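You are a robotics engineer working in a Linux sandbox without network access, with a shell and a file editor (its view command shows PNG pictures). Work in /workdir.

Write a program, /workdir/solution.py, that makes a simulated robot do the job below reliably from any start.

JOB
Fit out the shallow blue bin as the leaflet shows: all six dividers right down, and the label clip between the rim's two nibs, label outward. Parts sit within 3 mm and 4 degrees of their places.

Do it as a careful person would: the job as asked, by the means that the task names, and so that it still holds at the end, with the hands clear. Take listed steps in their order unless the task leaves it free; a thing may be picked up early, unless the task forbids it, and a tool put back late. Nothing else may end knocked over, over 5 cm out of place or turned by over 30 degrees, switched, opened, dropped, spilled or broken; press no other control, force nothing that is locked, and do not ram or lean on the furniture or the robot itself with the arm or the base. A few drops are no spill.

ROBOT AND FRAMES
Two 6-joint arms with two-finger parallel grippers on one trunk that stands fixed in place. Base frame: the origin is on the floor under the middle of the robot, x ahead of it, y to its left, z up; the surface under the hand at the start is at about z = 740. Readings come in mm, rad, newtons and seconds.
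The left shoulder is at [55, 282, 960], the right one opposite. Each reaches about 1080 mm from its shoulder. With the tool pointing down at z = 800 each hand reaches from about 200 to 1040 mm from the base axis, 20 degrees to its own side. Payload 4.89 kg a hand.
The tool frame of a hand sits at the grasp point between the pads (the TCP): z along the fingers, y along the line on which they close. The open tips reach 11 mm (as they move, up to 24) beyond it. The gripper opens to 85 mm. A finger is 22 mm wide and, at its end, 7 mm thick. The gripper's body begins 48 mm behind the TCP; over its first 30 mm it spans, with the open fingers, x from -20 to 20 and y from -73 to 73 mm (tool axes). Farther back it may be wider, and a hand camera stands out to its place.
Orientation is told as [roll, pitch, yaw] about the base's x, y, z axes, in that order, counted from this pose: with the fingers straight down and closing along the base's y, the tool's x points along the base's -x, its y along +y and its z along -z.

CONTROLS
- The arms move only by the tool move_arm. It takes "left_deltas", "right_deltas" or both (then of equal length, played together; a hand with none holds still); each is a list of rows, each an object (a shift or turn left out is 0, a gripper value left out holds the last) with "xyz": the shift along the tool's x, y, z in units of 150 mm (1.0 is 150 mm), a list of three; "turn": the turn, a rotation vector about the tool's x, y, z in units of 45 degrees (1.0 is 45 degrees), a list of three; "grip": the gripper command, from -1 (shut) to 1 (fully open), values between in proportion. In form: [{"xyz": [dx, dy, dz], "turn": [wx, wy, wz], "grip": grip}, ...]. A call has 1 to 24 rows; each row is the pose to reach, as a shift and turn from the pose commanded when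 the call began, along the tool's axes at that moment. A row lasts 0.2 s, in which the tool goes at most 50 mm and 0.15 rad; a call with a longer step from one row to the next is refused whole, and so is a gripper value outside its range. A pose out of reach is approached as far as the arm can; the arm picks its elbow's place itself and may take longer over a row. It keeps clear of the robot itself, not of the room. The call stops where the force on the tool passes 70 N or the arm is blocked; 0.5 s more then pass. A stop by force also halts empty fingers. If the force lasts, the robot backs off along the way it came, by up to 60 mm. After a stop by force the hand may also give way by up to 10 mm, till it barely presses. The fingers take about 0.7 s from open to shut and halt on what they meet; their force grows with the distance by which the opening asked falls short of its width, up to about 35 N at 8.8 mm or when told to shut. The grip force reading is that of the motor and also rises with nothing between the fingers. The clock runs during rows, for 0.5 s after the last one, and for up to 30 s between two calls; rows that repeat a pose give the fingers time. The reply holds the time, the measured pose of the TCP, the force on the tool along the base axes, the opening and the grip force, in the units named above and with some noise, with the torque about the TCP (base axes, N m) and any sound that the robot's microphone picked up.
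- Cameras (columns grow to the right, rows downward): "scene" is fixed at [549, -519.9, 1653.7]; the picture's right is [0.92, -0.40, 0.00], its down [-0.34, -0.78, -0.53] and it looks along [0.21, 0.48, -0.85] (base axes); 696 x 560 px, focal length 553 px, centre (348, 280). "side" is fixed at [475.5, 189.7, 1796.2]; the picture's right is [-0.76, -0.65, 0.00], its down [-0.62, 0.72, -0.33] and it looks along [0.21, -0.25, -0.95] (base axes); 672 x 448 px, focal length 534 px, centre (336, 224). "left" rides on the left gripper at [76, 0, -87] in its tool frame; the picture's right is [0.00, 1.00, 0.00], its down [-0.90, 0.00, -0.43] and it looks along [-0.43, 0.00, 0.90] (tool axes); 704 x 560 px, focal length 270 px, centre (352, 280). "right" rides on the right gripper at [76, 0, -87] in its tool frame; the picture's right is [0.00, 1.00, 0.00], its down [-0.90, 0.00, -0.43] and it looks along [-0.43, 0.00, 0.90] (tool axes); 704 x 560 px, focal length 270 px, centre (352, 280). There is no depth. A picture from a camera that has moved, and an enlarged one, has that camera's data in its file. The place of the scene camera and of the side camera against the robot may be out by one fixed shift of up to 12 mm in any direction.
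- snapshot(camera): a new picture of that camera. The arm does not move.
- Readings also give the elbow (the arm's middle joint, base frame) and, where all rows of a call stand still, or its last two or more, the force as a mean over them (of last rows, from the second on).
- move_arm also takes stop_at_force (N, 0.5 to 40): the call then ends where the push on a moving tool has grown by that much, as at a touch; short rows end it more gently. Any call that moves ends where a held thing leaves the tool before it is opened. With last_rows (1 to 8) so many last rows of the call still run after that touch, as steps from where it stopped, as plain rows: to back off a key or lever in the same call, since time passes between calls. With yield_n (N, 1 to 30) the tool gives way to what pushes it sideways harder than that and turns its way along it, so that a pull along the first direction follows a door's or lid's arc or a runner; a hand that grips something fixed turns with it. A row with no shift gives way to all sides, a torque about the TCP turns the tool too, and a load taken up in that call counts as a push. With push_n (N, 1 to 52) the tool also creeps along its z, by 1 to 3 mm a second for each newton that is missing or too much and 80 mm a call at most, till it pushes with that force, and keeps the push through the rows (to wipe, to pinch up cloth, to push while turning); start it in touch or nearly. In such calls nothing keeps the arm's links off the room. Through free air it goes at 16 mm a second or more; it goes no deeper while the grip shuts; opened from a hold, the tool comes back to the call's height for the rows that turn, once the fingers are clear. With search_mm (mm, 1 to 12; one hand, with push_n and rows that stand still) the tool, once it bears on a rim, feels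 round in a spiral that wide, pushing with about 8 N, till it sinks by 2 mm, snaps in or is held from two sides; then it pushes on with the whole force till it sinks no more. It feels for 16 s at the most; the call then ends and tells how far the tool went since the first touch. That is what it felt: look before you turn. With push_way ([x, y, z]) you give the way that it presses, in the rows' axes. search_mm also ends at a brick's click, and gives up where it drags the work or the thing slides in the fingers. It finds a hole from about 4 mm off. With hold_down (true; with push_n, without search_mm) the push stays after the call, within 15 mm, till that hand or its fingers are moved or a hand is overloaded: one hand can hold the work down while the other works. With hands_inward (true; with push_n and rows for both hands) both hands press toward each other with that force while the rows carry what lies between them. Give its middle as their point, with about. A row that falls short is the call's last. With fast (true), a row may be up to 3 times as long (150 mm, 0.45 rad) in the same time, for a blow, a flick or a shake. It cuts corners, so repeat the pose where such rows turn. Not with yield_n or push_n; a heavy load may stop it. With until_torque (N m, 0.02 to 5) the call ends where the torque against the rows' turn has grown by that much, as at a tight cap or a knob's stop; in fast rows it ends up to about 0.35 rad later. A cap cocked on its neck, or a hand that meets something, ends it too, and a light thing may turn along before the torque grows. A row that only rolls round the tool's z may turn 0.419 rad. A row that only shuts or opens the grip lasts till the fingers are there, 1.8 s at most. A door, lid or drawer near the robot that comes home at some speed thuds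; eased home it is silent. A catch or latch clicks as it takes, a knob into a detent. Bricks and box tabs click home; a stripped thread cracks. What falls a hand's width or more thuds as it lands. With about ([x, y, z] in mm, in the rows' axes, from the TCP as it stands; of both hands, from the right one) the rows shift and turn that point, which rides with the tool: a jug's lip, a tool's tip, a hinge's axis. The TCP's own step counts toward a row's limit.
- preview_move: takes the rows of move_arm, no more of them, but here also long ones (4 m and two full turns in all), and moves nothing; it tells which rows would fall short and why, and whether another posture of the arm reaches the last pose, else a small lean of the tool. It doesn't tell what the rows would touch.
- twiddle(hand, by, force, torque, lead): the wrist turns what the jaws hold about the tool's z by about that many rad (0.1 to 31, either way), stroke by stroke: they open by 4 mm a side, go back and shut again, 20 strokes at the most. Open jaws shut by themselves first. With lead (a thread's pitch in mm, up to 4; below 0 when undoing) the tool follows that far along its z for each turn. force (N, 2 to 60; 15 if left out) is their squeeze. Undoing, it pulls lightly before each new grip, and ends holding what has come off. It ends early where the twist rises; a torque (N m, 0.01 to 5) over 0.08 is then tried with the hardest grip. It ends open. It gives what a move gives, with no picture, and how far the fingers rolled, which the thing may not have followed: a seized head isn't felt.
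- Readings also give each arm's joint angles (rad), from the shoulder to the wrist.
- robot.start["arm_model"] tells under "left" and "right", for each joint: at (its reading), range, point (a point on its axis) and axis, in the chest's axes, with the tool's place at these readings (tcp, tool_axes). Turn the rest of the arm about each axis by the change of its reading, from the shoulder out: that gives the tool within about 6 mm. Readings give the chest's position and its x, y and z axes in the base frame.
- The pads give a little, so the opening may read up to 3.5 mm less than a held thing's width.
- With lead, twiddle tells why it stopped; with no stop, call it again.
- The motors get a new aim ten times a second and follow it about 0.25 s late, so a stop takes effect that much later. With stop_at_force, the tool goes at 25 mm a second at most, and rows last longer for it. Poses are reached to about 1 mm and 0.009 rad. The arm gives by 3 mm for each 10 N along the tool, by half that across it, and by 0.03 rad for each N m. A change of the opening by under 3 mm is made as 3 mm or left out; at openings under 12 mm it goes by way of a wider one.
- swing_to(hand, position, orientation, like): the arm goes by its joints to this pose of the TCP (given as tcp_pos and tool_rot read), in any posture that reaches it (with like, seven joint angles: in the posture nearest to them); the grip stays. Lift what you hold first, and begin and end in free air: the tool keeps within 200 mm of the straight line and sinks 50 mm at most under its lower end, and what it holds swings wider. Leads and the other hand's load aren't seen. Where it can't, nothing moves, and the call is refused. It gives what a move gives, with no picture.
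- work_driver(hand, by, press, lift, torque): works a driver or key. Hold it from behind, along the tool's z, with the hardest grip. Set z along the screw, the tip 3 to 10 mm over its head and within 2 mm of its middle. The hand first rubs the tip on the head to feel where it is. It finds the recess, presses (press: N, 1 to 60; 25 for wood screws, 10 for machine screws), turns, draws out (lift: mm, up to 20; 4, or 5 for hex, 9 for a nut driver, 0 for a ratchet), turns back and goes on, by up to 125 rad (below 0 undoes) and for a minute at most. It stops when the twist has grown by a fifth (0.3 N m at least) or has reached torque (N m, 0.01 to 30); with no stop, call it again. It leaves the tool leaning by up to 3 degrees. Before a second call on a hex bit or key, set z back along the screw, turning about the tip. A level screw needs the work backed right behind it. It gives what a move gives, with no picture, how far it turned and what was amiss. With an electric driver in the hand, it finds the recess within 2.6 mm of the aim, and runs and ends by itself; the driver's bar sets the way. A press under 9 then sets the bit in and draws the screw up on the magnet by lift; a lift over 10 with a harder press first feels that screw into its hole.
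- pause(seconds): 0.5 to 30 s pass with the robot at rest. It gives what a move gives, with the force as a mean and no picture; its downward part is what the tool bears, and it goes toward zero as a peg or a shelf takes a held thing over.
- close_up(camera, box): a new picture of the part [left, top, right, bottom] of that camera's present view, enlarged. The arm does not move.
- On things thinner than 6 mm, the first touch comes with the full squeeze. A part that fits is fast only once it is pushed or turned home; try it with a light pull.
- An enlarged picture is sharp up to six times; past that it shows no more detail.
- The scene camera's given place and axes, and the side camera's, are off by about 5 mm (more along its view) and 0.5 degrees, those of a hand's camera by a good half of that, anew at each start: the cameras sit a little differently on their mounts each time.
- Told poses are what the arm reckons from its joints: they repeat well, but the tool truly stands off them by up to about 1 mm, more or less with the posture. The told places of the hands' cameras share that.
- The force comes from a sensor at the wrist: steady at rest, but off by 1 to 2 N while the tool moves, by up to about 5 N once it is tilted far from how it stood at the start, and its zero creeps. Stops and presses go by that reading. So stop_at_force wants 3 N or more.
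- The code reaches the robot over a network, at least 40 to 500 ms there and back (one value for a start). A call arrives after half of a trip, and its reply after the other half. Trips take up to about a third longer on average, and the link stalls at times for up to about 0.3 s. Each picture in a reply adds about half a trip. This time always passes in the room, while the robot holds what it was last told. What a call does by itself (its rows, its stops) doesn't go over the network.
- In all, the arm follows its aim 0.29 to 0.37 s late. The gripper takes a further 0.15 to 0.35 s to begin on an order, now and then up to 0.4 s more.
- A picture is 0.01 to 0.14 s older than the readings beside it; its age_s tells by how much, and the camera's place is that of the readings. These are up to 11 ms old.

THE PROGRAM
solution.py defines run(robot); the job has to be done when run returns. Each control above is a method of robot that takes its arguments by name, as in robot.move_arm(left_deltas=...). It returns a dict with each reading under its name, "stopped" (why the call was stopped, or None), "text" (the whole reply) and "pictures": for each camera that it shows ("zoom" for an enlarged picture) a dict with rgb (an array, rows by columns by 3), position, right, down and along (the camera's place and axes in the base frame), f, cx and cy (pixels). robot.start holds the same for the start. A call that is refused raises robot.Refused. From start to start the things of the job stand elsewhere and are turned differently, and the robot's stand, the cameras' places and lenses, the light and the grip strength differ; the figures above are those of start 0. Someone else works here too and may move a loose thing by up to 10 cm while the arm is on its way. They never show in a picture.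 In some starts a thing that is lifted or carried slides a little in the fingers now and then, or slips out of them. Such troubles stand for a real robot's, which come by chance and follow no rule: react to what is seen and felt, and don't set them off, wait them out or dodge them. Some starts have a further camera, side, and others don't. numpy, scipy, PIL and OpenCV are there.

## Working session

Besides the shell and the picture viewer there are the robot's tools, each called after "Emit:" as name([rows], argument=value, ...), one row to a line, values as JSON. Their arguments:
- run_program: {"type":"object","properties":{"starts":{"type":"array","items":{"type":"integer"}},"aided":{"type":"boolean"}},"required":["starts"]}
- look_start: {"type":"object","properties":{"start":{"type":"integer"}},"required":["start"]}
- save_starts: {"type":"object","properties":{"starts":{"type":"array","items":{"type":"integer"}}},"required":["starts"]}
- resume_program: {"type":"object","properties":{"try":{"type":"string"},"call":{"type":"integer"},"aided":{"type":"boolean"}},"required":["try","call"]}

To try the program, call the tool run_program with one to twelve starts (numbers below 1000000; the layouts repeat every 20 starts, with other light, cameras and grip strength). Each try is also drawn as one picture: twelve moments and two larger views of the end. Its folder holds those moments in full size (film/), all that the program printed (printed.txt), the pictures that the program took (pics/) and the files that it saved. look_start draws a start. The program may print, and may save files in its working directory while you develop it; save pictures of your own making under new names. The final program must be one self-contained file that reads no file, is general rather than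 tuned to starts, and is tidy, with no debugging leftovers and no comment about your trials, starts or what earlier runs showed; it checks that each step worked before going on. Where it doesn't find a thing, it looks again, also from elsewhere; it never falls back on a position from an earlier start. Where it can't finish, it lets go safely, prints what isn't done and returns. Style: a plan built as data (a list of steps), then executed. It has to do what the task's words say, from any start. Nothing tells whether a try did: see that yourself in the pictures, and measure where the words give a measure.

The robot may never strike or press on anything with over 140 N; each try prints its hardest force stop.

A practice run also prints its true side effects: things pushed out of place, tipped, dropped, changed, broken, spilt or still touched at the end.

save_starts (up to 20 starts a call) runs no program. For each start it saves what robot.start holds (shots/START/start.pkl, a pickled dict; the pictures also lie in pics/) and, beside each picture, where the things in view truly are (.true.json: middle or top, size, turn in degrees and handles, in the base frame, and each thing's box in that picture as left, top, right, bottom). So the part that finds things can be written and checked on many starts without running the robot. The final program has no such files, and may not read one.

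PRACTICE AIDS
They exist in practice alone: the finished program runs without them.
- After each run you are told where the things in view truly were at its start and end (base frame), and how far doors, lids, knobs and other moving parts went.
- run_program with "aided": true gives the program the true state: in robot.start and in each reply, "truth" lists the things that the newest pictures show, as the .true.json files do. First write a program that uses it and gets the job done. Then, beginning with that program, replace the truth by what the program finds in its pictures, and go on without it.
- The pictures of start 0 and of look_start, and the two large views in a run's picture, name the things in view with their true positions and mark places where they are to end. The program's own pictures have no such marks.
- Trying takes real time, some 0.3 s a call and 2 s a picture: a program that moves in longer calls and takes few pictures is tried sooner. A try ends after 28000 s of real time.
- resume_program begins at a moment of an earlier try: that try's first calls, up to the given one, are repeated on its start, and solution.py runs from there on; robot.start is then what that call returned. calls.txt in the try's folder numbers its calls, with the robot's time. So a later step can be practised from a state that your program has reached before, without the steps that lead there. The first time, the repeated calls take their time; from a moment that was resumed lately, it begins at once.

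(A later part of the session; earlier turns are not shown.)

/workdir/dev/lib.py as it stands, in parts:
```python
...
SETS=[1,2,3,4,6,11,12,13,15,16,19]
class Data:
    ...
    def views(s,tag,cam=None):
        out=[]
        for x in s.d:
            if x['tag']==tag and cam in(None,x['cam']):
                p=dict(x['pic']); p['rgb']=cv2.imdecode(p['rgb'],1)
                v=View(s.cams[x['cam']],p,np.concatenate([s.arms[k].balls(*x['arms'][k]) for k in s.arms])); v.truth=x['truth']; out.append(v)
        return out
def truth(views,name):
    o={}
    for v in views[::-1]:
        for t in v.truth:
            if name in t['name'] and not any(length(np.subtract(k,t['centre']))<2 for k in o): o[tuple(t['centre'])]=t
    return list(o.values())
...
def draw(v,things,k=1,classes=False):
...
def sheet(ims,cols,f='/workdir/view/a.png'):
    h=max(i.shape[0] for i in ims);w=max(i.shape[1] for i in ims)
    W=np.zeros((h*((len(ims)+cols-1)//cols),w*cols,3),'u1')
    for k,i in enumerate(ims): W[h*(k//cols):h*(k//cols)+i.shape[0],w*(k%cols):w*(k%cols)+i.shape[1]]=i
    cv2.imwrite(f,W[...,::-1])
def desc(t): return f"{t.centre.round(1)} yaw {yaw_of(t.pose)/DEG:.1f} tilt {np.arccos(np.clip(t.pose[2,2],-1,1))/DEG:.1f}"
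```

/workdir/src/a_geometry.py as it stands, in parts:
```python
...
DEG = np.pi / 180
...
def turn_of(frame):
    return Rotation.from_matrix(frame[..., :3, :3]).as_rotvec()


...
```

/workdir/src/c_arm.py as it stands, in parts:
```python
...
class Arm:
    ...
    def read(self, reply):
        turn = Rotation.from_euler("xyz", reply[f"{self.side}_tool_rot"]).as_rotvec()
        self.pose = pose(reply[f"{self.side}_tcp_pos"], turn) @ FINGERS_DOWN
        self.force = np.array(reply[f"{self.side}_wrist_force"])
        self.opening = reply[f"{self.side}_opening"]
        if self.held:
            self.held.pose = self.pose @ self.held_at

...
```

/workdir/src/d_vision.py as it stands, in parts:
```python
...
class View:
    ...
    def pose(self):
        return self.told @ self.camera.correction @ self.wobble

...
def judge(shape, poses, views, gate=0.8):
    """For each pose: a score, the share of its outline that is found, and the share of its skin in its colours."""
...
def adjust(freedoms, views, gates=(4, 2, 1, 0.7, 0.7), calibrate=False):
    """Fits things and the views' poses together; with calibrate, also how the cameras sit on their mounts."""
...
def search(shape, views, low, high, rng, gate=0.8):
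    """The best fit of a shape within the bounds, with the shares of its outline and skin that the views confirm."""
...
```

```bash
cd /workdir && cat dev/lib.py dev/collect.py dev/mont.py
```

```text
import pickle,json,time,sys,glob
import os
os.environ['OMP_NUM_THREADS']=os.environ['OPENBLAS_NUM_THREADS']='1'
for f in sorted(glob.glob('/workdir/src/*.py')): exec(compile(open(f).read(),f,'exec'))
np.set_printoptions(precision=2,suppress=True,linewidth=200)
cv2.setNumThreads(1)
SETS=[1,2,3,4,6,11,12,13,15,16,19]
class Data:
    def __init__(s,n):
        d=pickle.load(open(f'/workdir/runs/008_start{n}/data.pkl','rb')); s.d=d['data']; s.start=d['start']
        s.arms={k:Arm(s,k) for k in('left','right')}; s.cams={k:Camera(np.eye(4)) for k in s.arms}
    def views(s,tag,cam=None):
        out=[]
        for x in s.d:
            if x['tag']==tag and cam in(None,x['cam']):
                p=dict(x['pic']); p['rgb']=cv2.imdecode(p['rgb'],1)
                v=View(s.cams[x['cam']],p,np.concatenate([s.arms[k].balls(*x['arms'][k]) for k in s.arms])); v.truth=x['truth']; out.append(v)
        return out
def truth(views,name):
    o={}
    for v in views[::-1]:
        for t in v.truth:
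            if name in t['name'] and not any(length(np.subtract(k,t['centre']))<2 for k in o): o[tuple(t['centre'])]=t
    return list(o.values())
PAL=np.array([[200,170,120],[220,220,220],[50,50,50],[0,60,255],[255,255,0],[255,0,0]],'u1')
def draw(v,things,k=1,classes=False):
    im=(PAL[v.classes] if classes else v.rgb).copy()
    if classes:
        m=cv2.resize(v.robot_depth,tuple(v.size.tolist()),interpolation=0)<1e4; im[m]=im[m]//2+np.array([0,80,0],'u1')
    im=cv2.resize(im,None,fx=k,fy=k,interpolation=cv2.INTER_CUBIC if k>1 else cv2.INTER_AREA)
    for t in things:
        m=Match(v,t.shape,t.pose[None],0.8); px=v.pixels(m.seen[0])
        for p,vis,o,s in zip(px,m.visible[0],m.outline[0],m.support[0]):
            if vis: cv2.circle(im,tuple(np.round((p*k-.5)*16).astype(int).tolist()),20,(0,255,0) if s>.4 else (255,0,255) if o else (255,128,0),-1,cv2.LINE_AA,4)
    return im
def sheet(ims,cols,f='/workdir/view/a.png'):
    h=max(i.shape[0] for i in ims);w=max(i.shape[1] for i in ims)
    W=np.zeros((h*((len(ims)+cols-1)//cols),w*cols,3),'u1')
    for k,i in enumerate(ims): W[h*(k//cols):h*(k//cols)+i.shape[0],w*(k%cols):w*(k%cols)+i.shape[1]]=i
    cv2.imwrite(f,W[...,::-1])
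def desc(t): return f"{t.centre.round(1)} yaw {yaw_of(t.pose)/DEG:.1f} tilt {np.arccos(np.clip(t.pose[2,2],-1,1))/DEG:.1f}"
import pickle
def run(robot):
    arms={s:Arm(robot,s) for s in('left','right')}; L,Rr=arms['left'],arms['right']
    rng=np.random.default_rng(int(abs(robot.start['left_tcp_pos'][0])*10))
    data=[]; log=open('log.txt','w'); last={'r':robot.start}
    class Spy:
        start=robot.start
        def move_arm(s,**k):
            last['r']=robot.move_arm(**k); return last['r']
    L.robot=Rr.robot=Spy()
    def T(name): return [t for t in last['r']['truth'] if name in t['name']]
    def park(A): A.follow(A.route([pose([0,0,max(0,960-A.pose[2,3])])@A.aim,pose([520,400*A.sign,1000])@FINGERS_DOWN],45),85)
    def look(A,target,az,el,dist,tag,radius=None):
        g=grid(np.arange(0,360,15)*DEG,np.array([40,50,62,72,82])*DEG,[1,1.15,1.3])
        d=np.c_[np.cos(g[:,0])*np.cos(g[:,1]),np.sin(g[:,0])*np.cos(g[:,1]),np.sin(g[:,1])]
        want=np.array([np.cos(az*DEG)*np.cos(el*DEG),np.sin(az*DEG)*np.cos(el*DEG),np.sin(el*DEG)])
        tools=pose(target+d*dist*g[:,2:])@turned(Z,g[:,0]+np.pi)@turned(Y,g[:,1]-80*DEG)@FINGERS_DOWN@pose([-76,0,87])
        j,ok=A.posture(tools); ok&=(np.abs(j[:,0,1])<max(520,abs(target[1])+30))&(tools[:,2,3]>860)
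        i=np.argmin(length(d-want)+.5*(g[:,2]-1)+10*~ok)
        A.follow(A.route([tools[i]],45),85,rest=2)
        print(tag,'miss',(A.pose-tools[i])[:3,3].round(2),file=log)
        if radius:
            c=robot.start['pictures'][A.side]; k=min(6,280/(c['f']*radius/(dist*g[i,2]))); v=280-c['f']*np.tan(15.5*DEG); t=max(0,v-280/k)
            r=robot.close_up(camera=A.side,box=[352-352/k,t,352+352/k,t+560/k]); p=r['pictures']['zoom']
        else:
            r=robot.snapshot(camera=A.side); p=r['pictures'][A.side]
        if not data: print(list(r),file=log)
        p=dict(p); p['rgb']=cv2.imencode('.png',p['rgb'])[1]
        data.append(dict(tag=tag,cam=A.side,pic=p,truth=r.get('truth'),arms={s:(a.pose,a.opening) for s,a in arms.items()}))
    def survey(A,c,tag,dist=320,radius=None):
        for az in (100,180,260): look(A,np.array(c,float),az,62,dist,tag,radius)
    b=T('bin')[0]; longs=T('long'); shorts=T('short'); clip=T('clip')[0]
    cl=np.mean([t['centre'] for t in longs],0); cs=np.mean([t['centre'] for t in shorts],0); cb=np.array(b['centre'])+[0,0,20]
    park(Rr); survey(L,cb,'bin'); survey(L,cl,'long'); survey(L,clip['centre'],'clip',230,50); park(L)
    survey(Rr,cb,'bin'); survey(Rr,cs,'short'); park(Rr)
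    def scatter(A,t,share,tag):
        at=upright(*t['centre'][:2],t['foot_top_z'][1]+2,wrap(t['yaw']*DEG,np.pi))@FINGERS_DOWN
        A.follow(A.route([pose([0,0,100])@at],45),36 if 'clip' in t['name'] else 24); A.move(at); A.grip(0)
        up=pose([0,0,rng.uniform(60,90)+20*(share>.4)])@at; by=b['yaw']*DEG+(np.pi/2 if 'short' in t['name'] else 0)
        end=A.between(up,upright(cb[0],cb[1],895,wrap(by,np.pi))@FINGERS_DOWN,[share])[0]
        A.follow(A.route([up,end],35)); A.grip(40); A.move(pose([0,0,60])@end)
        c=[end[0,3],end[1,3],770]
        survey(A,c,tag)
        if 'clip' in tag: survey(A,T('clip')[0]['centre'] if T('clip') else c,tag+'z',230,50)
    scatter(L,clip,rng.uniform(0,.35),'dclip')
    for k,t in enumerate([t for t in longs if t['tilt']<5]): scatter(L,t,rng.uniform(0,1 if k else .5),'dlong%d'%k)
    park(L)
    for k in (1,0): scatter(Rr,shorts[k],rng.uniform(0,.5 if k else 1),'dshort%d'%k)
    park(Rr)
    pickle.dump(dict(data=data,start={k:v for k,v in robot.start.items() if k!='pictures'}),open('data.pkl','wb')); log.close()
import sys
from PIL import Image
out=sys.argv[1]; cols=int(sys.argv[2]); fs=sys.argv[3:]
ims=[Image.open(f).convert('RGB') for f in fs]
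w=max(i.width for i in ims);h=max(i.height for i in ims)
W=Image.new('RGB',(w*cols,h*((len(ims)+cols-1)//cols)))
for k,i in enumerate(ims): W.paste(i,(w*(k%cols),h*(k//cols)))
W.save(out)
```

```bash
cd /workdir && python dev/mont.py view/a.png 2 start0/pics/000_scene.png start0/pics/000_side.png start0/pics/000_left.png start0/pics/000_right.png; cat shots/0/pics/*scene.true.json | head -c 3500
```

```text
{"time_s": 0.0, "things": [{"name": "shallow kitting bin", "centre": [764.0, 69.0, 778.0], "size": [300.0, 200.0, 77.0], "yaw": 167.0, "tilt": 0, "foot_top_z": [740.0, 817.0], "box": [235, 186, 409, 311]}, {"name": "long divider", "centre": [742.0, 244.0, 770.0], "size": [282.0, 3.0, 60.0], "yaw": -2.0, "tilt": 0, "foot_top_z": [740.0, 800.0], "box": [210, 162, 341, 219]}, {"name": "long divider", "centre": [760.0, 292.0, 774.0], "size": [282.0, 3.0, 60.0], "yaw": 0.0, "tilt": 0, "foot_top_z": [744.0, 804.0], "box": [212, 141, 339, 197]}, {"name": "short divider", "centre": [760.0, -175.0, 774.0], "size": [182.0, 3.0, 60.0], "yaw": 0.0, "tilt": 0, "foot_top_z": [744.0, 804.0], "box": [322, 327, 421, 381]}, {"name": "short divider", "centre": [760.0, -225.0, 774.0], "size": [182.0, 3.0, 60.0], "yaw": 0.0, "tilt": 0, "foot_top_z": [744.0, 804.0], "box": [334, 351, 435, 407]}, {"name": "short divider", "centre": [760.0, -275.0, 774.0], "size": [182.0, 3.0, 60.0], "yaw": 0.0, "tilt": 0, "foot_top_z": [744.0, 804.0], "box": [347, 377, 450, 434]}, {"name": "short divider", "centre": [760.0, -325.0, 774.0], "size": [182.0, 3.0, 60.0], "yaw": 0.0, "tilt": 0, "foot_top_z": [744.0, 804.0], "box": [360, 404, 465, 462]}, {"name": "label clip", "centre": [681.0, 415.0, 756.0], "size": [40.0, 17.0, 33.0], "yaw": 86.0, "tilt": 0, "foot_top_z": [740.0, 773.0], "box": [220, 138, 234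, 162]}]}
```

View /workdir/view/a.png

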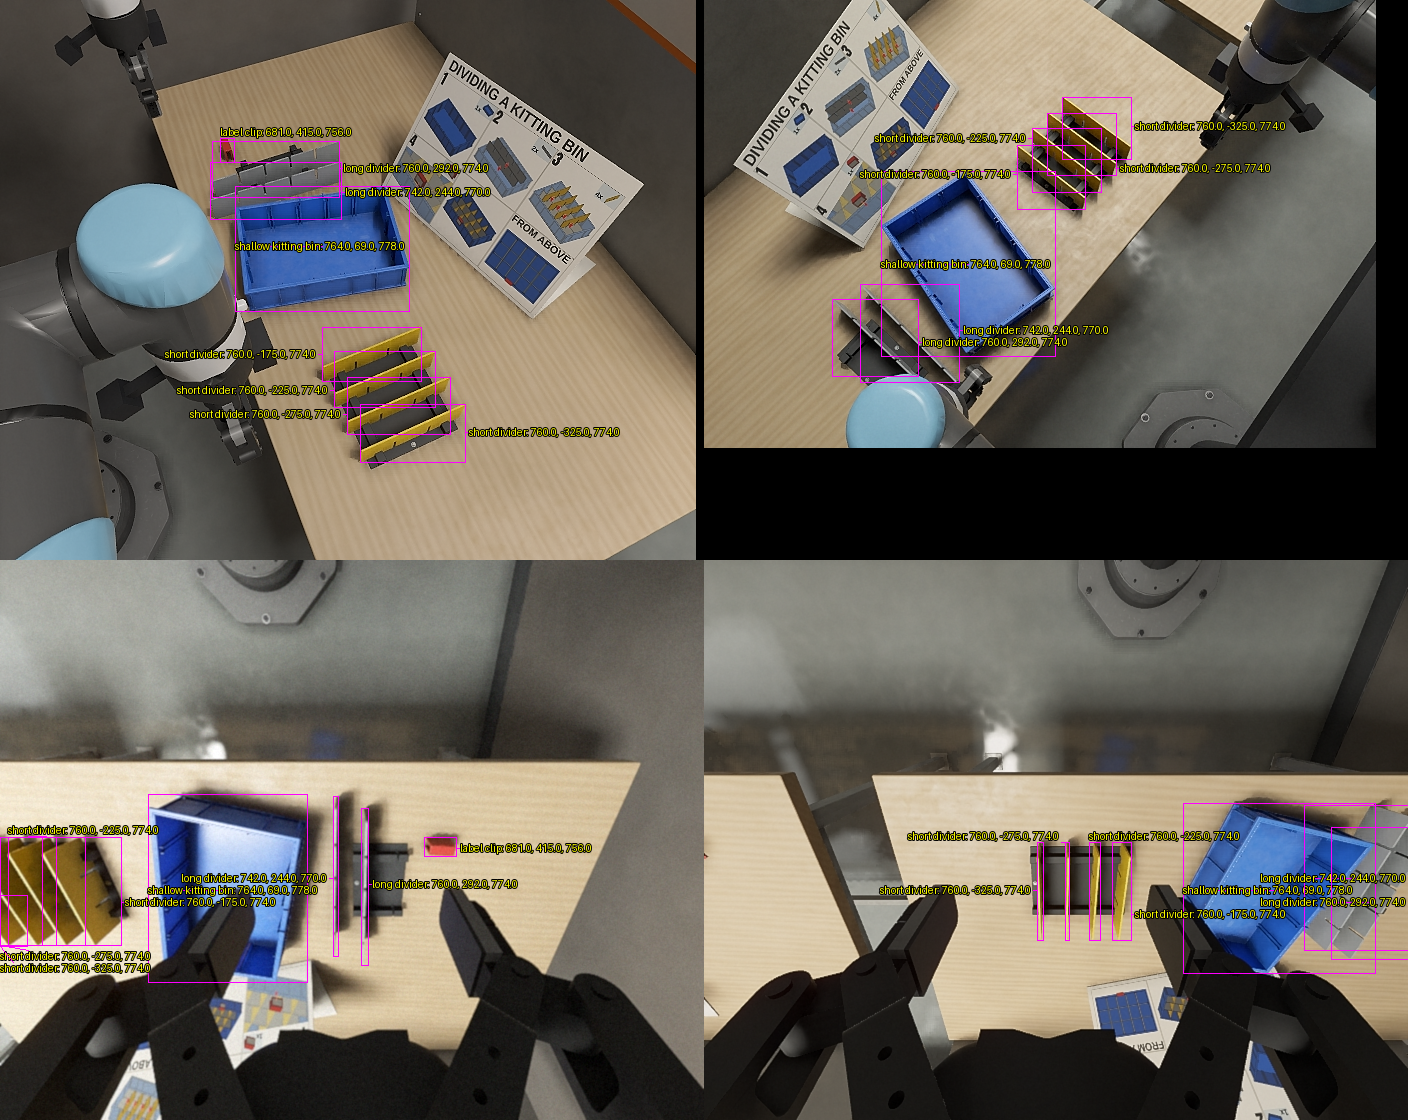

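```bash
cd /workdir && cat > dev/t1.py <<'E'
exec(open('/workdir/dev/lib.py').read())
rng=np.random.default_rng(0)
ims=[]
for n in SETS:
    D=Data(n)
    for cam in('left','right'):
        t0=time.time(); vs=D.views('bin',cam); t1=time.time()
        T=truth(vs,'bin')[0]; c=np.array(T['centre'])
        b,o,s=search(BIN,vs,[c[0]-100,c[1]-100,740],[c[0]+100,c[1]+100,740],rng,gate=4); t2=time.time()
        d0=desc(b)
        adjust({b:ON_TABLE},vs,(8,6,4,3,2,1,.7,.7),calibrate=True)
        j=judge(BIN,b.pose[None],vs)
        C=D.cams[cam].correction
        print(n,cam,T['centre'],T['yaw'],'|',d0,round(o,2),round(s,2),'|',desc(b),j[1],j[2],C[:3,3],turn_of(C)/DEG,'t %.1f %.1f %.1f'%(t1-t0,t2-t1,time.time()-t2))
        if n in(1,6) and cam=='left': ims+=[draw(v,[b]) for v in vs]
sheet(ims,3)
E
python dev/t1.py
```

```text
1 left [855.0, 113.0, 778.0] 25.0 | [855.1 113.1 740. ] yaw 26.2 tilt 0.0 0.6 1.0 | [854.2 111.5 740. ] yaw 25.5 tilt 0.0 [0.96] [1.] [-0.36  3.17 -5.64] [ 0.05 -0.18 -0.16] t 0.2 0.4 0.0
1 right [855.0, 113.0, 778.0] 25.0 | [858.  111.6 740. ] yaw -154.5 tilt 0.0 0.66 1.0 | [856.1 111.2 740. ] yaw -154.3 tilt 0.0 [0.93] [1.] [-0.11  2.96 -5.05] [0.07 0.   0.01] t 0.1 0.4 0.0
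2 left [880.0, 67.0, 778.0] -45.0 | [881.3  65.9 740. ] yaw 135.0 tilt 0.0 0.86 1.0 | [879.7  66.4 740. ] yaw 135.5 tilt 0.0 [0.94] [1.] [ 2.94  0.71 -1.01] [ 0.39 -0.23 -0.36] t 0.1 0.4 0.0
2 right [880.0, 67.0, 778.0] -45.0 | [882.   66.2 740. ] yaw 135.4 tilt 0.0 0.89 1.0 | [879.8  66.1 740. ] yaw 135.6 tilt 0.0 [0.92] [1.] [ 1.89 -0.37 -0.16] [ 0.31 -0.16 -0.25] t 0.1 0.4 0.0
3 left [834.0, 37.0, 778.0] -2.0 | [832.5  35.5 740. ] yaw 178.0 tilt 0.0 0.67 0.99 | [833.8  37.3 740. ] yaw 178.0 tilt 0.0 [0.9] [1.] [ 0.87  3.   -1.87] [-0.07  0.04 -0.01] t 0.1 0.4 0.0
3 right [834.0, 37.0, 778.0] -2.0 | [829.7  37.5 740. ] yaw 178.1 tilt 0.0 0.73 0.99 | [832.2  36.1 740. ] yaw 178.0 tilt 0.0 [0.9] [1.] [0.15 2.9  0.83] [-0.11 -0.09  0.03] t 0.1 0.4 0.0
4 left [908.0, 114.0, 778.0] -179.0 | [908.7 112.8 740. ] yaw 1.1 tilt 0.0 0.73 0.98 | [908.4 114.  740. ] yaw 0.8 tilt 0.0 [0.89] [1.] [ 1.22 -0.38 -4.58] [-0.26  0.04 -0.01] t 0.1 0.4 0.0
4 right [908.0, 114.0, 778.0] -179.0 | [906.1 115.8 740. ] yaw 0.5 tilt 0.0 0.87 1.0 | [908.2 115.3 740. ] yaw 0.7 tilt 0.0 [0.89] [1.] [0.51 0.92 4.1 ] [ 0.21 -0.08 -0.17] t 0.1 0.4 0.0
6 left [873.0, 84.0, 778.0] -143.0 | [874.4  83.5 740. ] yaw -142.7 tilt 0.0 0.63 0.93 | [873.   83.2 740. ] yaw -142.9 tilt 0.0 [0.62] [0.95] [-1.31  0.25 -2.92] [0.07 0.11 0.17] t 0.1 0.4 0.0
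6 right [873.0, 84.0, 778.0] -143.0 | [875.2  84.1 740. ] yaw -143.3 tilt 0.0 0.62 0.97 | [873.2  83.8 740. ] yaw -142.9 tilt 0.0 [0.79] [0.98] [ 0.45 -0.32 -4.78] [0.02 0.07 0.27] t 0.1 0.4 0.0
11 left [847.0, 144.0, 778.0] 121.0 | [848.9 147.4 740. ] yaw 121.5 tilt 0.0 0.84 1.0 | [848.1 144.6 740. ] yaw 121.3 tilt 0.0 [0.95] [1.] [-2.06  0.68  1.43] [ 0.47 -0.05  0.05] t 0.1 0.4 0.0
11 right [847.0, 144.0, 778.0] 121.0 | [841.6 141.4 740. ] yaw 121.1 tilt 0.0 0.71 1.0 | [844.7 144.2 740. ] yaw 121.3 tilt 0.0 [0.76] [1.] [ 4.53  9.22 -2.2 ] [ 0.7  -0.51 -0.68] t 0.1 0.4 0.0
12 left [892.0, 115.0, 778.0] -96.0 | [884.2 116.3 740. ] yaw -96.1 tilt 0.0 0.61 0.92 | [887.8 118.4 740. ] yaw -95.9 tilt 0.0 [0.63] [0.91] [ 5.04  4.69 -5.  ] [ 0.32 -0.57 -0.82] t 0.1 0.4 0.0
12 right [892.0, 115.0, 778.0] -96.0 | [888.2 111.8 740. ] yaw -96.7 tilt 0.0 0.76 1.0 | [890.9 114.  740. ] yaw -96.4 tilt 0.0 [0.92] [1.] [2.7  1.48 0.39] [-0.22 -0.03 -0.27] t 0.1 0.4 0.0
13 left [815.0, 34.0, 778.0] 162.0 | [813.9  32.4 740. ] yaw -17.9 tilt 0.0 0.87 1.0 | [814.7  33.6 740. ] yaw -17.9 tilt 0.0 [0.94] [1.] [1.91 1.35 0.19] [ 0.    0.03 -0.06] t 0.1 0.4 0.0
13 right [815.0, 34.0, 778.0] 162.0 | [815.3  31.9 740. ] yaw -18.1 tilt 0.0 0.84 1.0 | [816.4  30.8 740. ] yaw -18.1 tilt 0.0 [0.82] [1.] [-1.05 -0.95 -0.11] [-0.45 -0.05  0.03] t 0.1 0.4 0.0
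15 left [656.0, 122.0, 778.0] 46.0 | [657.1 124.7 740. ] yaw -133.9 tilt 0.0 0.81 0.99 | [657.6 124.8 740. ] yaw -134.0 tilt 0.0 [0.76] [1.] [-1.78  1.26 -0.34] [-0.04  0.22  0.32] t 0.1 0.4 0.0
15 right [656.0, 122.0, 778.0] 46.0 | [660.6 123.7 740. ] yaw 45.9 tilt 0.0 0.76 1.0 | [658.8 122.5 740. ] yaw 46.2 tilt 0.0 [0.69] [1.] [ 5.46  4.66 -0.95] [ 0.97 -0.67 -0.9 ] t 0.1 0.4 0.0
16 left [803.0, 130.0, 778.0] -78.0 | [803.4 130.7 740. ] yaw 101.5 tilt 0.0 0.9 1.0 | [802.9 130.  740. ] yaw 101.5 tilt 0.0 [0.95] [1.] [-1.49  0.59  1.34] [ 0.22 -0.02  0.05] t 0.1 0.4 0.0
16 right [803.0, 130.0, 778.0] -78.0 | [806.1 131.2 740. ] yaw -78.6 tilt 0.0 0.83 0.98 | [804.7 131.3 740. ] yaw -78.5 tilt 0.0 [0.77] [1.] [ 1.95 -1.39  1.42] [ 0.11 -0.15 -0.25] t 0.1 0.4 0.0
19 left [691.0, 118.0, 778.0] -138.0 | [693.7 120.8 740. ] yaw 41.6 tilt 0.0 0.77 1.0 | [692.9 119.6 740. ] yaw 42.6 tilt 0.0 [0.7] [1.] [7.3  3.88 0.75] [ 0.87 -0.85 -1.15] t 0.1 0.4 0.0
19 right [691.0, 118.0, 778.0] -138.0 | [696.8 118.6 740. ] yaw -137.9 tilt 0.0 0.77 0.97 | [695.8 118.1 740. ] yaw -137.9 tilt 0.0 [0.8] [1.] [ 0.27  0.69 -1.55] [0.24 0.18 0.15] t 0.1 0.4 0.0
```

View /workdir/view/a.png

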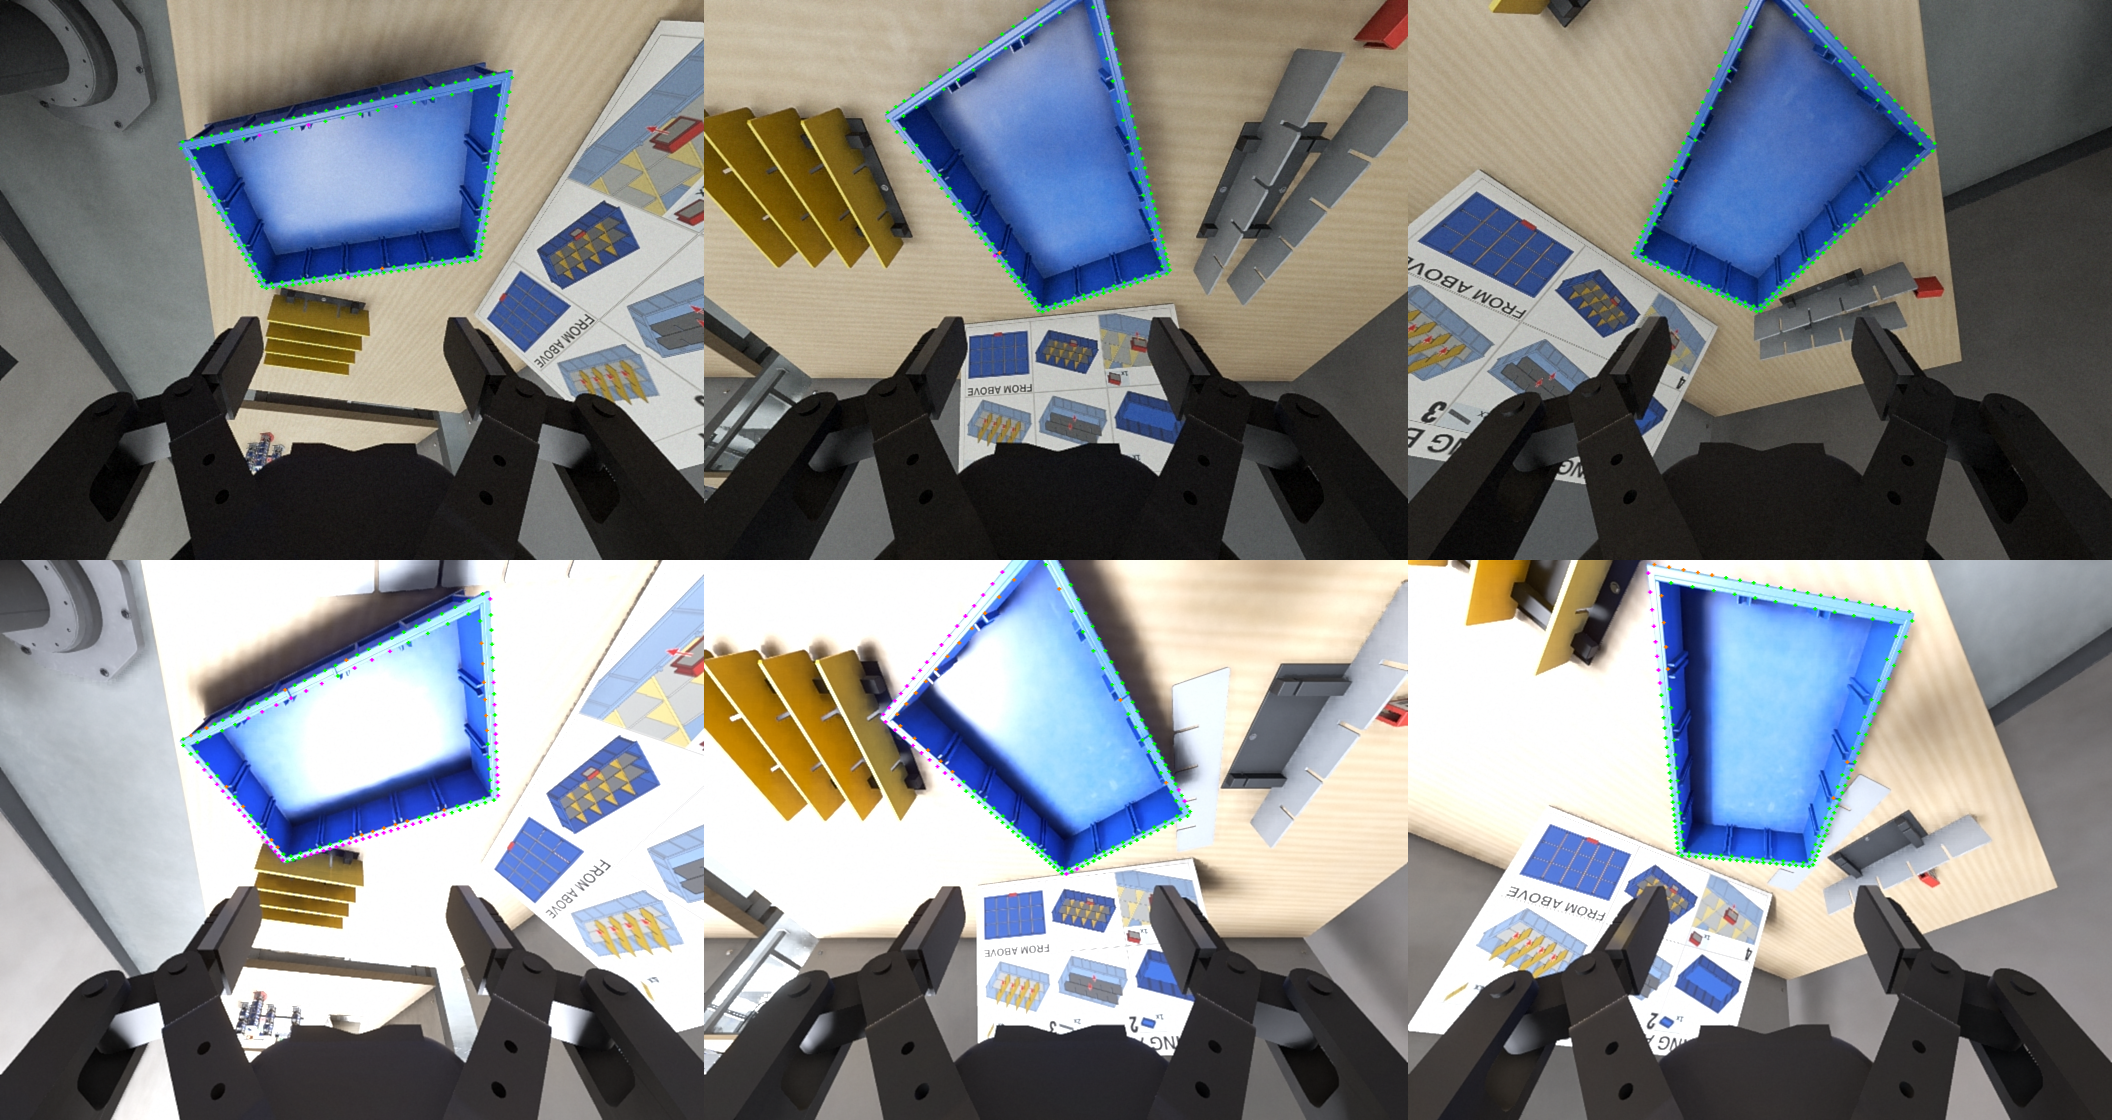

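```bash
cd /workdir && cat > dev/t2.py <<'E'
exec(open('/workdir/dev/lib.py').read())
for n in SETS:
    D=Data(n)
    for tag in('bin','long','short','clip','dclipz'):
        vs=D.views(tag)
        print(n,tag,[(round(v.rgb.mean()),round(np.median(v.rgb.mean(2))),round(((v.rgb/255.)**2.2).mean(),2),round((v.rgb.max(2)>250).mean(),2)) for v in vs][:4])
rng=np.random.default_rng(0);ims=[]
for n,cam in((12,'left'),(19,'left')):
    D=Data(n);vs=D.views('bin',cam)
    T=truth(vs,'bin')[0]; c=np.array(T['centre'])
    b,o,s=search(BIN,vs,[c[0]-100,c[1]-100,740],[c[0]+100,c[1]+100,740],rng,gate=4)
    adjust({b:ON_TABLE},vs,(8,6,4,3,2,1,.7,.7),calibrate=True)
    ims+=[draw(v,[b],1.5)[:560,150:900] for v in vs]
sheet(ims,3)
E
python dev/t2.py | sed 's/np.float64//g'
```

```text
1 bin [(110, 119, (0.23), (0.0)), (103, 110, (0.2), (0.0)), (92, 85, (0.16), (0.0)), (106, 112, (0.21), (0.0))]
1 long [(93, 101, (0.16), (0.0)), (99, 104, (0.19), (0.0)), (98, 88, (0.18), (0.0))]
1 short [(118, 124, (0.25), (0.0)), (128, 148, (0.32), (0.0)), (113, 104, (0.25), (0.0))]
1 clip [(115, 125, (0.19), (0.0)), (112, 119, (0.18), (0.0)), (96, 104, (0.13), (0.0))]
1 dclipz [(114, 141, (0.21), (0.0)), (108, 120, (0.18), (0.0)), (107, 117, (0.17), (0.0))]
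2 bin [(133, 145, (0.33), (0.0)), (118, 127, (0.26), (0.0)), (130, 120, (0.32), (0.06)), (120, 130, (0.28), (0.02))]
2 long [(118, 128, (0.26), (0.0)), (133, 148, (0.33), (0.07)), (102, 93, (0.19), (0.0))]
2 short [(135, 144, (0.34), (0.07)), (135, 151, (0.36), (0.11)), (121, 108, (0.3), (0.1))]
2 clip [(151, 157, (0.34), (0.0)), (142, 153, (0.31), (0.0)), (125, 130, (0.23), (0.0))]
2 dclipz [(101, 103, (0.16), (0.0)), (103, 96, (0.17), (0.0)), (106, 80, (0.19), (0.0))]
3 bin [(123, 132, (0.28), (0.0)), (120, 123, (0.28), (0.01)), (112, 104, (0.24), (0.0)), (113, 126, (0.24), (0.0))]
3 long [(106, 115, (0.21), (0.0)), (113, 120, (0.24), (0.0)), (94, 88, (0.16), (0.0))]
3 short [(110, 115, (0.22), (0.0)), (126, 145, (0.3), (0.0)), (103, 95, (0.2), (0.0))]
3 clip [(131, 146, (0.26), (0.0)), (123, 129, (0.22), (0.0)), (126, 131, (0.23), (0.0))]
3 dclipz [(94, 89, (0.15), (0.0)), (91, 76, (0.15), (0.0)), (102, 80, (0.18), (0.03))]
4 bin [(154, 170, (0.44), (0.27)), (129, 134, (0.32), (0.02)), (139, 140, (0.36), (0.12)), (142, 153, (0.38), (0.19))]
4 long [(126, 136, (0.3), (0.06)), (135, 150, (0.34), (0.07)), (116, 105, (0.25), (0.01))]
4 short [(149, 158, (0.4), (0.12)), (151, 173, (0.43), (0.14)), (127, 121, (0.31), (0.0))]
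4 clip [(163, 165, (0.4), (0.0)), (157, 172, (0.38), (0.0)), (150, 153, (0.33), (0.0))]
4 dclipz [(171, 174, (0.44), (0.0)), (175, 191, (0.48), (0.0)), (140, 144, (0.29), (0.0))]
6 bin [(170, 198, (0.54), (0.38)), (162, 187, (0.5), (0.4)), (155, 155, (0.45), (0.33)), (151, 154, (0.45), (0.29))]
6 long [(156, 177, (0.47), (0.34)), (148, 149, (0.43), (0.21)), (147, 140, (0.4), (0.22))]
6 short [(148, 163, (0.41), (0.01)), (155, 172, (0.47), (0.25)), (136, 123, (0.36), (0.0))]
6 clip [(188, 205, (0.56), (0.04)), (174, 195, (0.48), (0.0)), (165, 174, (0.41), (0.0))]
6 dclipz [(195, 230, (0.64), (0.42)), (153, 182, (0.4), (0.0)), (156, 180, (0.4), (0.03))]
11 bin [(116, 120, (0.26), (0.0)), (111, 115, (0.23), (0.0)), (107, 93, (0.22), (0.0)), (109, 115, (0.23), (0.0))]
11 long [(107, 114, (0.22), (0.0)), (109, 119, (0.23), (0.0)), (95, 82, (0.16), (0.0))]
11 short [(111, 117, (0.23), (0.0)), (125, 147, (0.3), (0.0)), (106, 97, (0.22), (0.0))]
11 clip [(126, 129, (0.23), (0.0)), (133, 144, (0.26), (0.0)), (116, 122, (0.19), (0.0))]
11 dclipz [(90, 92, (0.13), (0.0)), (97, 104, (0.15), (0.0)), (98, 98, (0.14), (0.0))]
12 bin [(174, 202, (0.56), (0.41)), (172, 196, (0.55), (0.48)), (163, 172, (0.49), (0.42)), (136, 137, (0.35), (0.15))]
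12 long [(159, 185, (0.48), (0.37)), (166, 196, (0.51), (0.47)), (142, 132, (0.36), (0.26))]
12 short [(148, 163, (0.4), (0.06)), (140, 160, (0.36), (0.0)), (144, 140, (0.4), (0.29))]
12 clip [(201, 206, (0.63), (0.45)), (196, 216, (0.61), (0.51)), (187, 193, (0.54), (0.11))]
12 dclipz [(150, 159, (0.42), (0.34)), (150, 143, (0.4), (0.21)), (143, 140, (0.33), (0.01))]
13 bin [(125, 133, (0.3), (0.04)), (123, 129, (0.29), (0.03)), (106, 97, (0.22), (0.0)), (113, 125, (0.24), (0.0))]
13 long [(110, 116, (0.22), (0.0)), (105, 102, (0.21), (0.0)), (103, 95, (0.19), (0.0))]
13 short [(111, 114, (0.22), (0.0)), (117, 136, (0.26), (0.0)), (102, 92, (0.21), (0.0))]
13 clip [(134, 139, (0.26), (0.0)), (147, 162, (0.33), (0.0)), (117, 122, (0.19), (0.0))]
13 dclipz [(111, 100, (0.21), (0.05)), (93, 79, (0.15), (0.0)), (92, 59, (0.15), (0.0))]
15 bin [(115, 124, (0.26), (0.0)), (122, 134, (0.28), (0.01)), (105, 89, (0.21), (0.0)), (111, 120, (0.22), (0.0))]
15 long [(106, 109, (0.22), (0.0)), (126, 151, (0.31), (0.01)), (103, 90, (0.2), (0.0))]
15 short [(113, 121, (0.23), (0.0)), (121, 131, (0.27), (0.0)), (107, 100, (0.22), (0.0))]
15 clip [(140, 149, (0.3), (0.0)), (131, 145, (0.27), (0.0)), (125, 129, (0.23), (0.0))]
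15 dclipz [(133, 144, (0.27), (0.0)), (122, 135, (0.24), (0.0)), (114, 119, (0.19), (0.0))]
16 bin [(101, 107, (0.19), (0.0)), (108, 119, (0.23), (0.0)), (88, 75, (0.15), (0.0)), (99, 114, (0.18), (0.0))]
16 long [(98, 107, (0.18), (0.0)), (91, 102, (0.16), (0.0)), (89, 76, (0.14), (0.0))]
16 short [(102, 106, (0.19), (0.0)), (114, 130, (0.25), (0.0)), (99, 87, (0.2), (0.0))]
16 clip [(104, 106, (0.15), (0.0)), (93, 98, (0.13), (0.0)), (94, 95, (0.13), (0.0))]
16 dclipz [(99, 101, (0.14), (0.0)), (89, 91, (0.12), (0.0)), (97, 98, (0.14), (0.0))]
19 bin [(108, 115, (0.23), (0.0)), (116, 121, (0.26), (0.01)), (96, 83, (0.18), (0.0)), (112, 119, (0.24), (0.0))]
19 long [(89, 94, (0.15), (0.0)), (112, 117, (0.23), (0.0)), (92, 86, (0.15), (0.0))]
19 short [(132, 134, (0.33), (0.03)), (126, 148, (0.3), (0.0)), (111, 96, (0.25), (0.0))]
19 clip [(114, 119, (0.19), (0.0)), (126, 137, (0.24), (0.0)), (112, 117, (0.18), (0.0))]
19 dclipz [(127, 129, (0.23), (0.0)), (113, 119, (0.19), (0.0)), (109, 113, (0.17), (0.0))]
```

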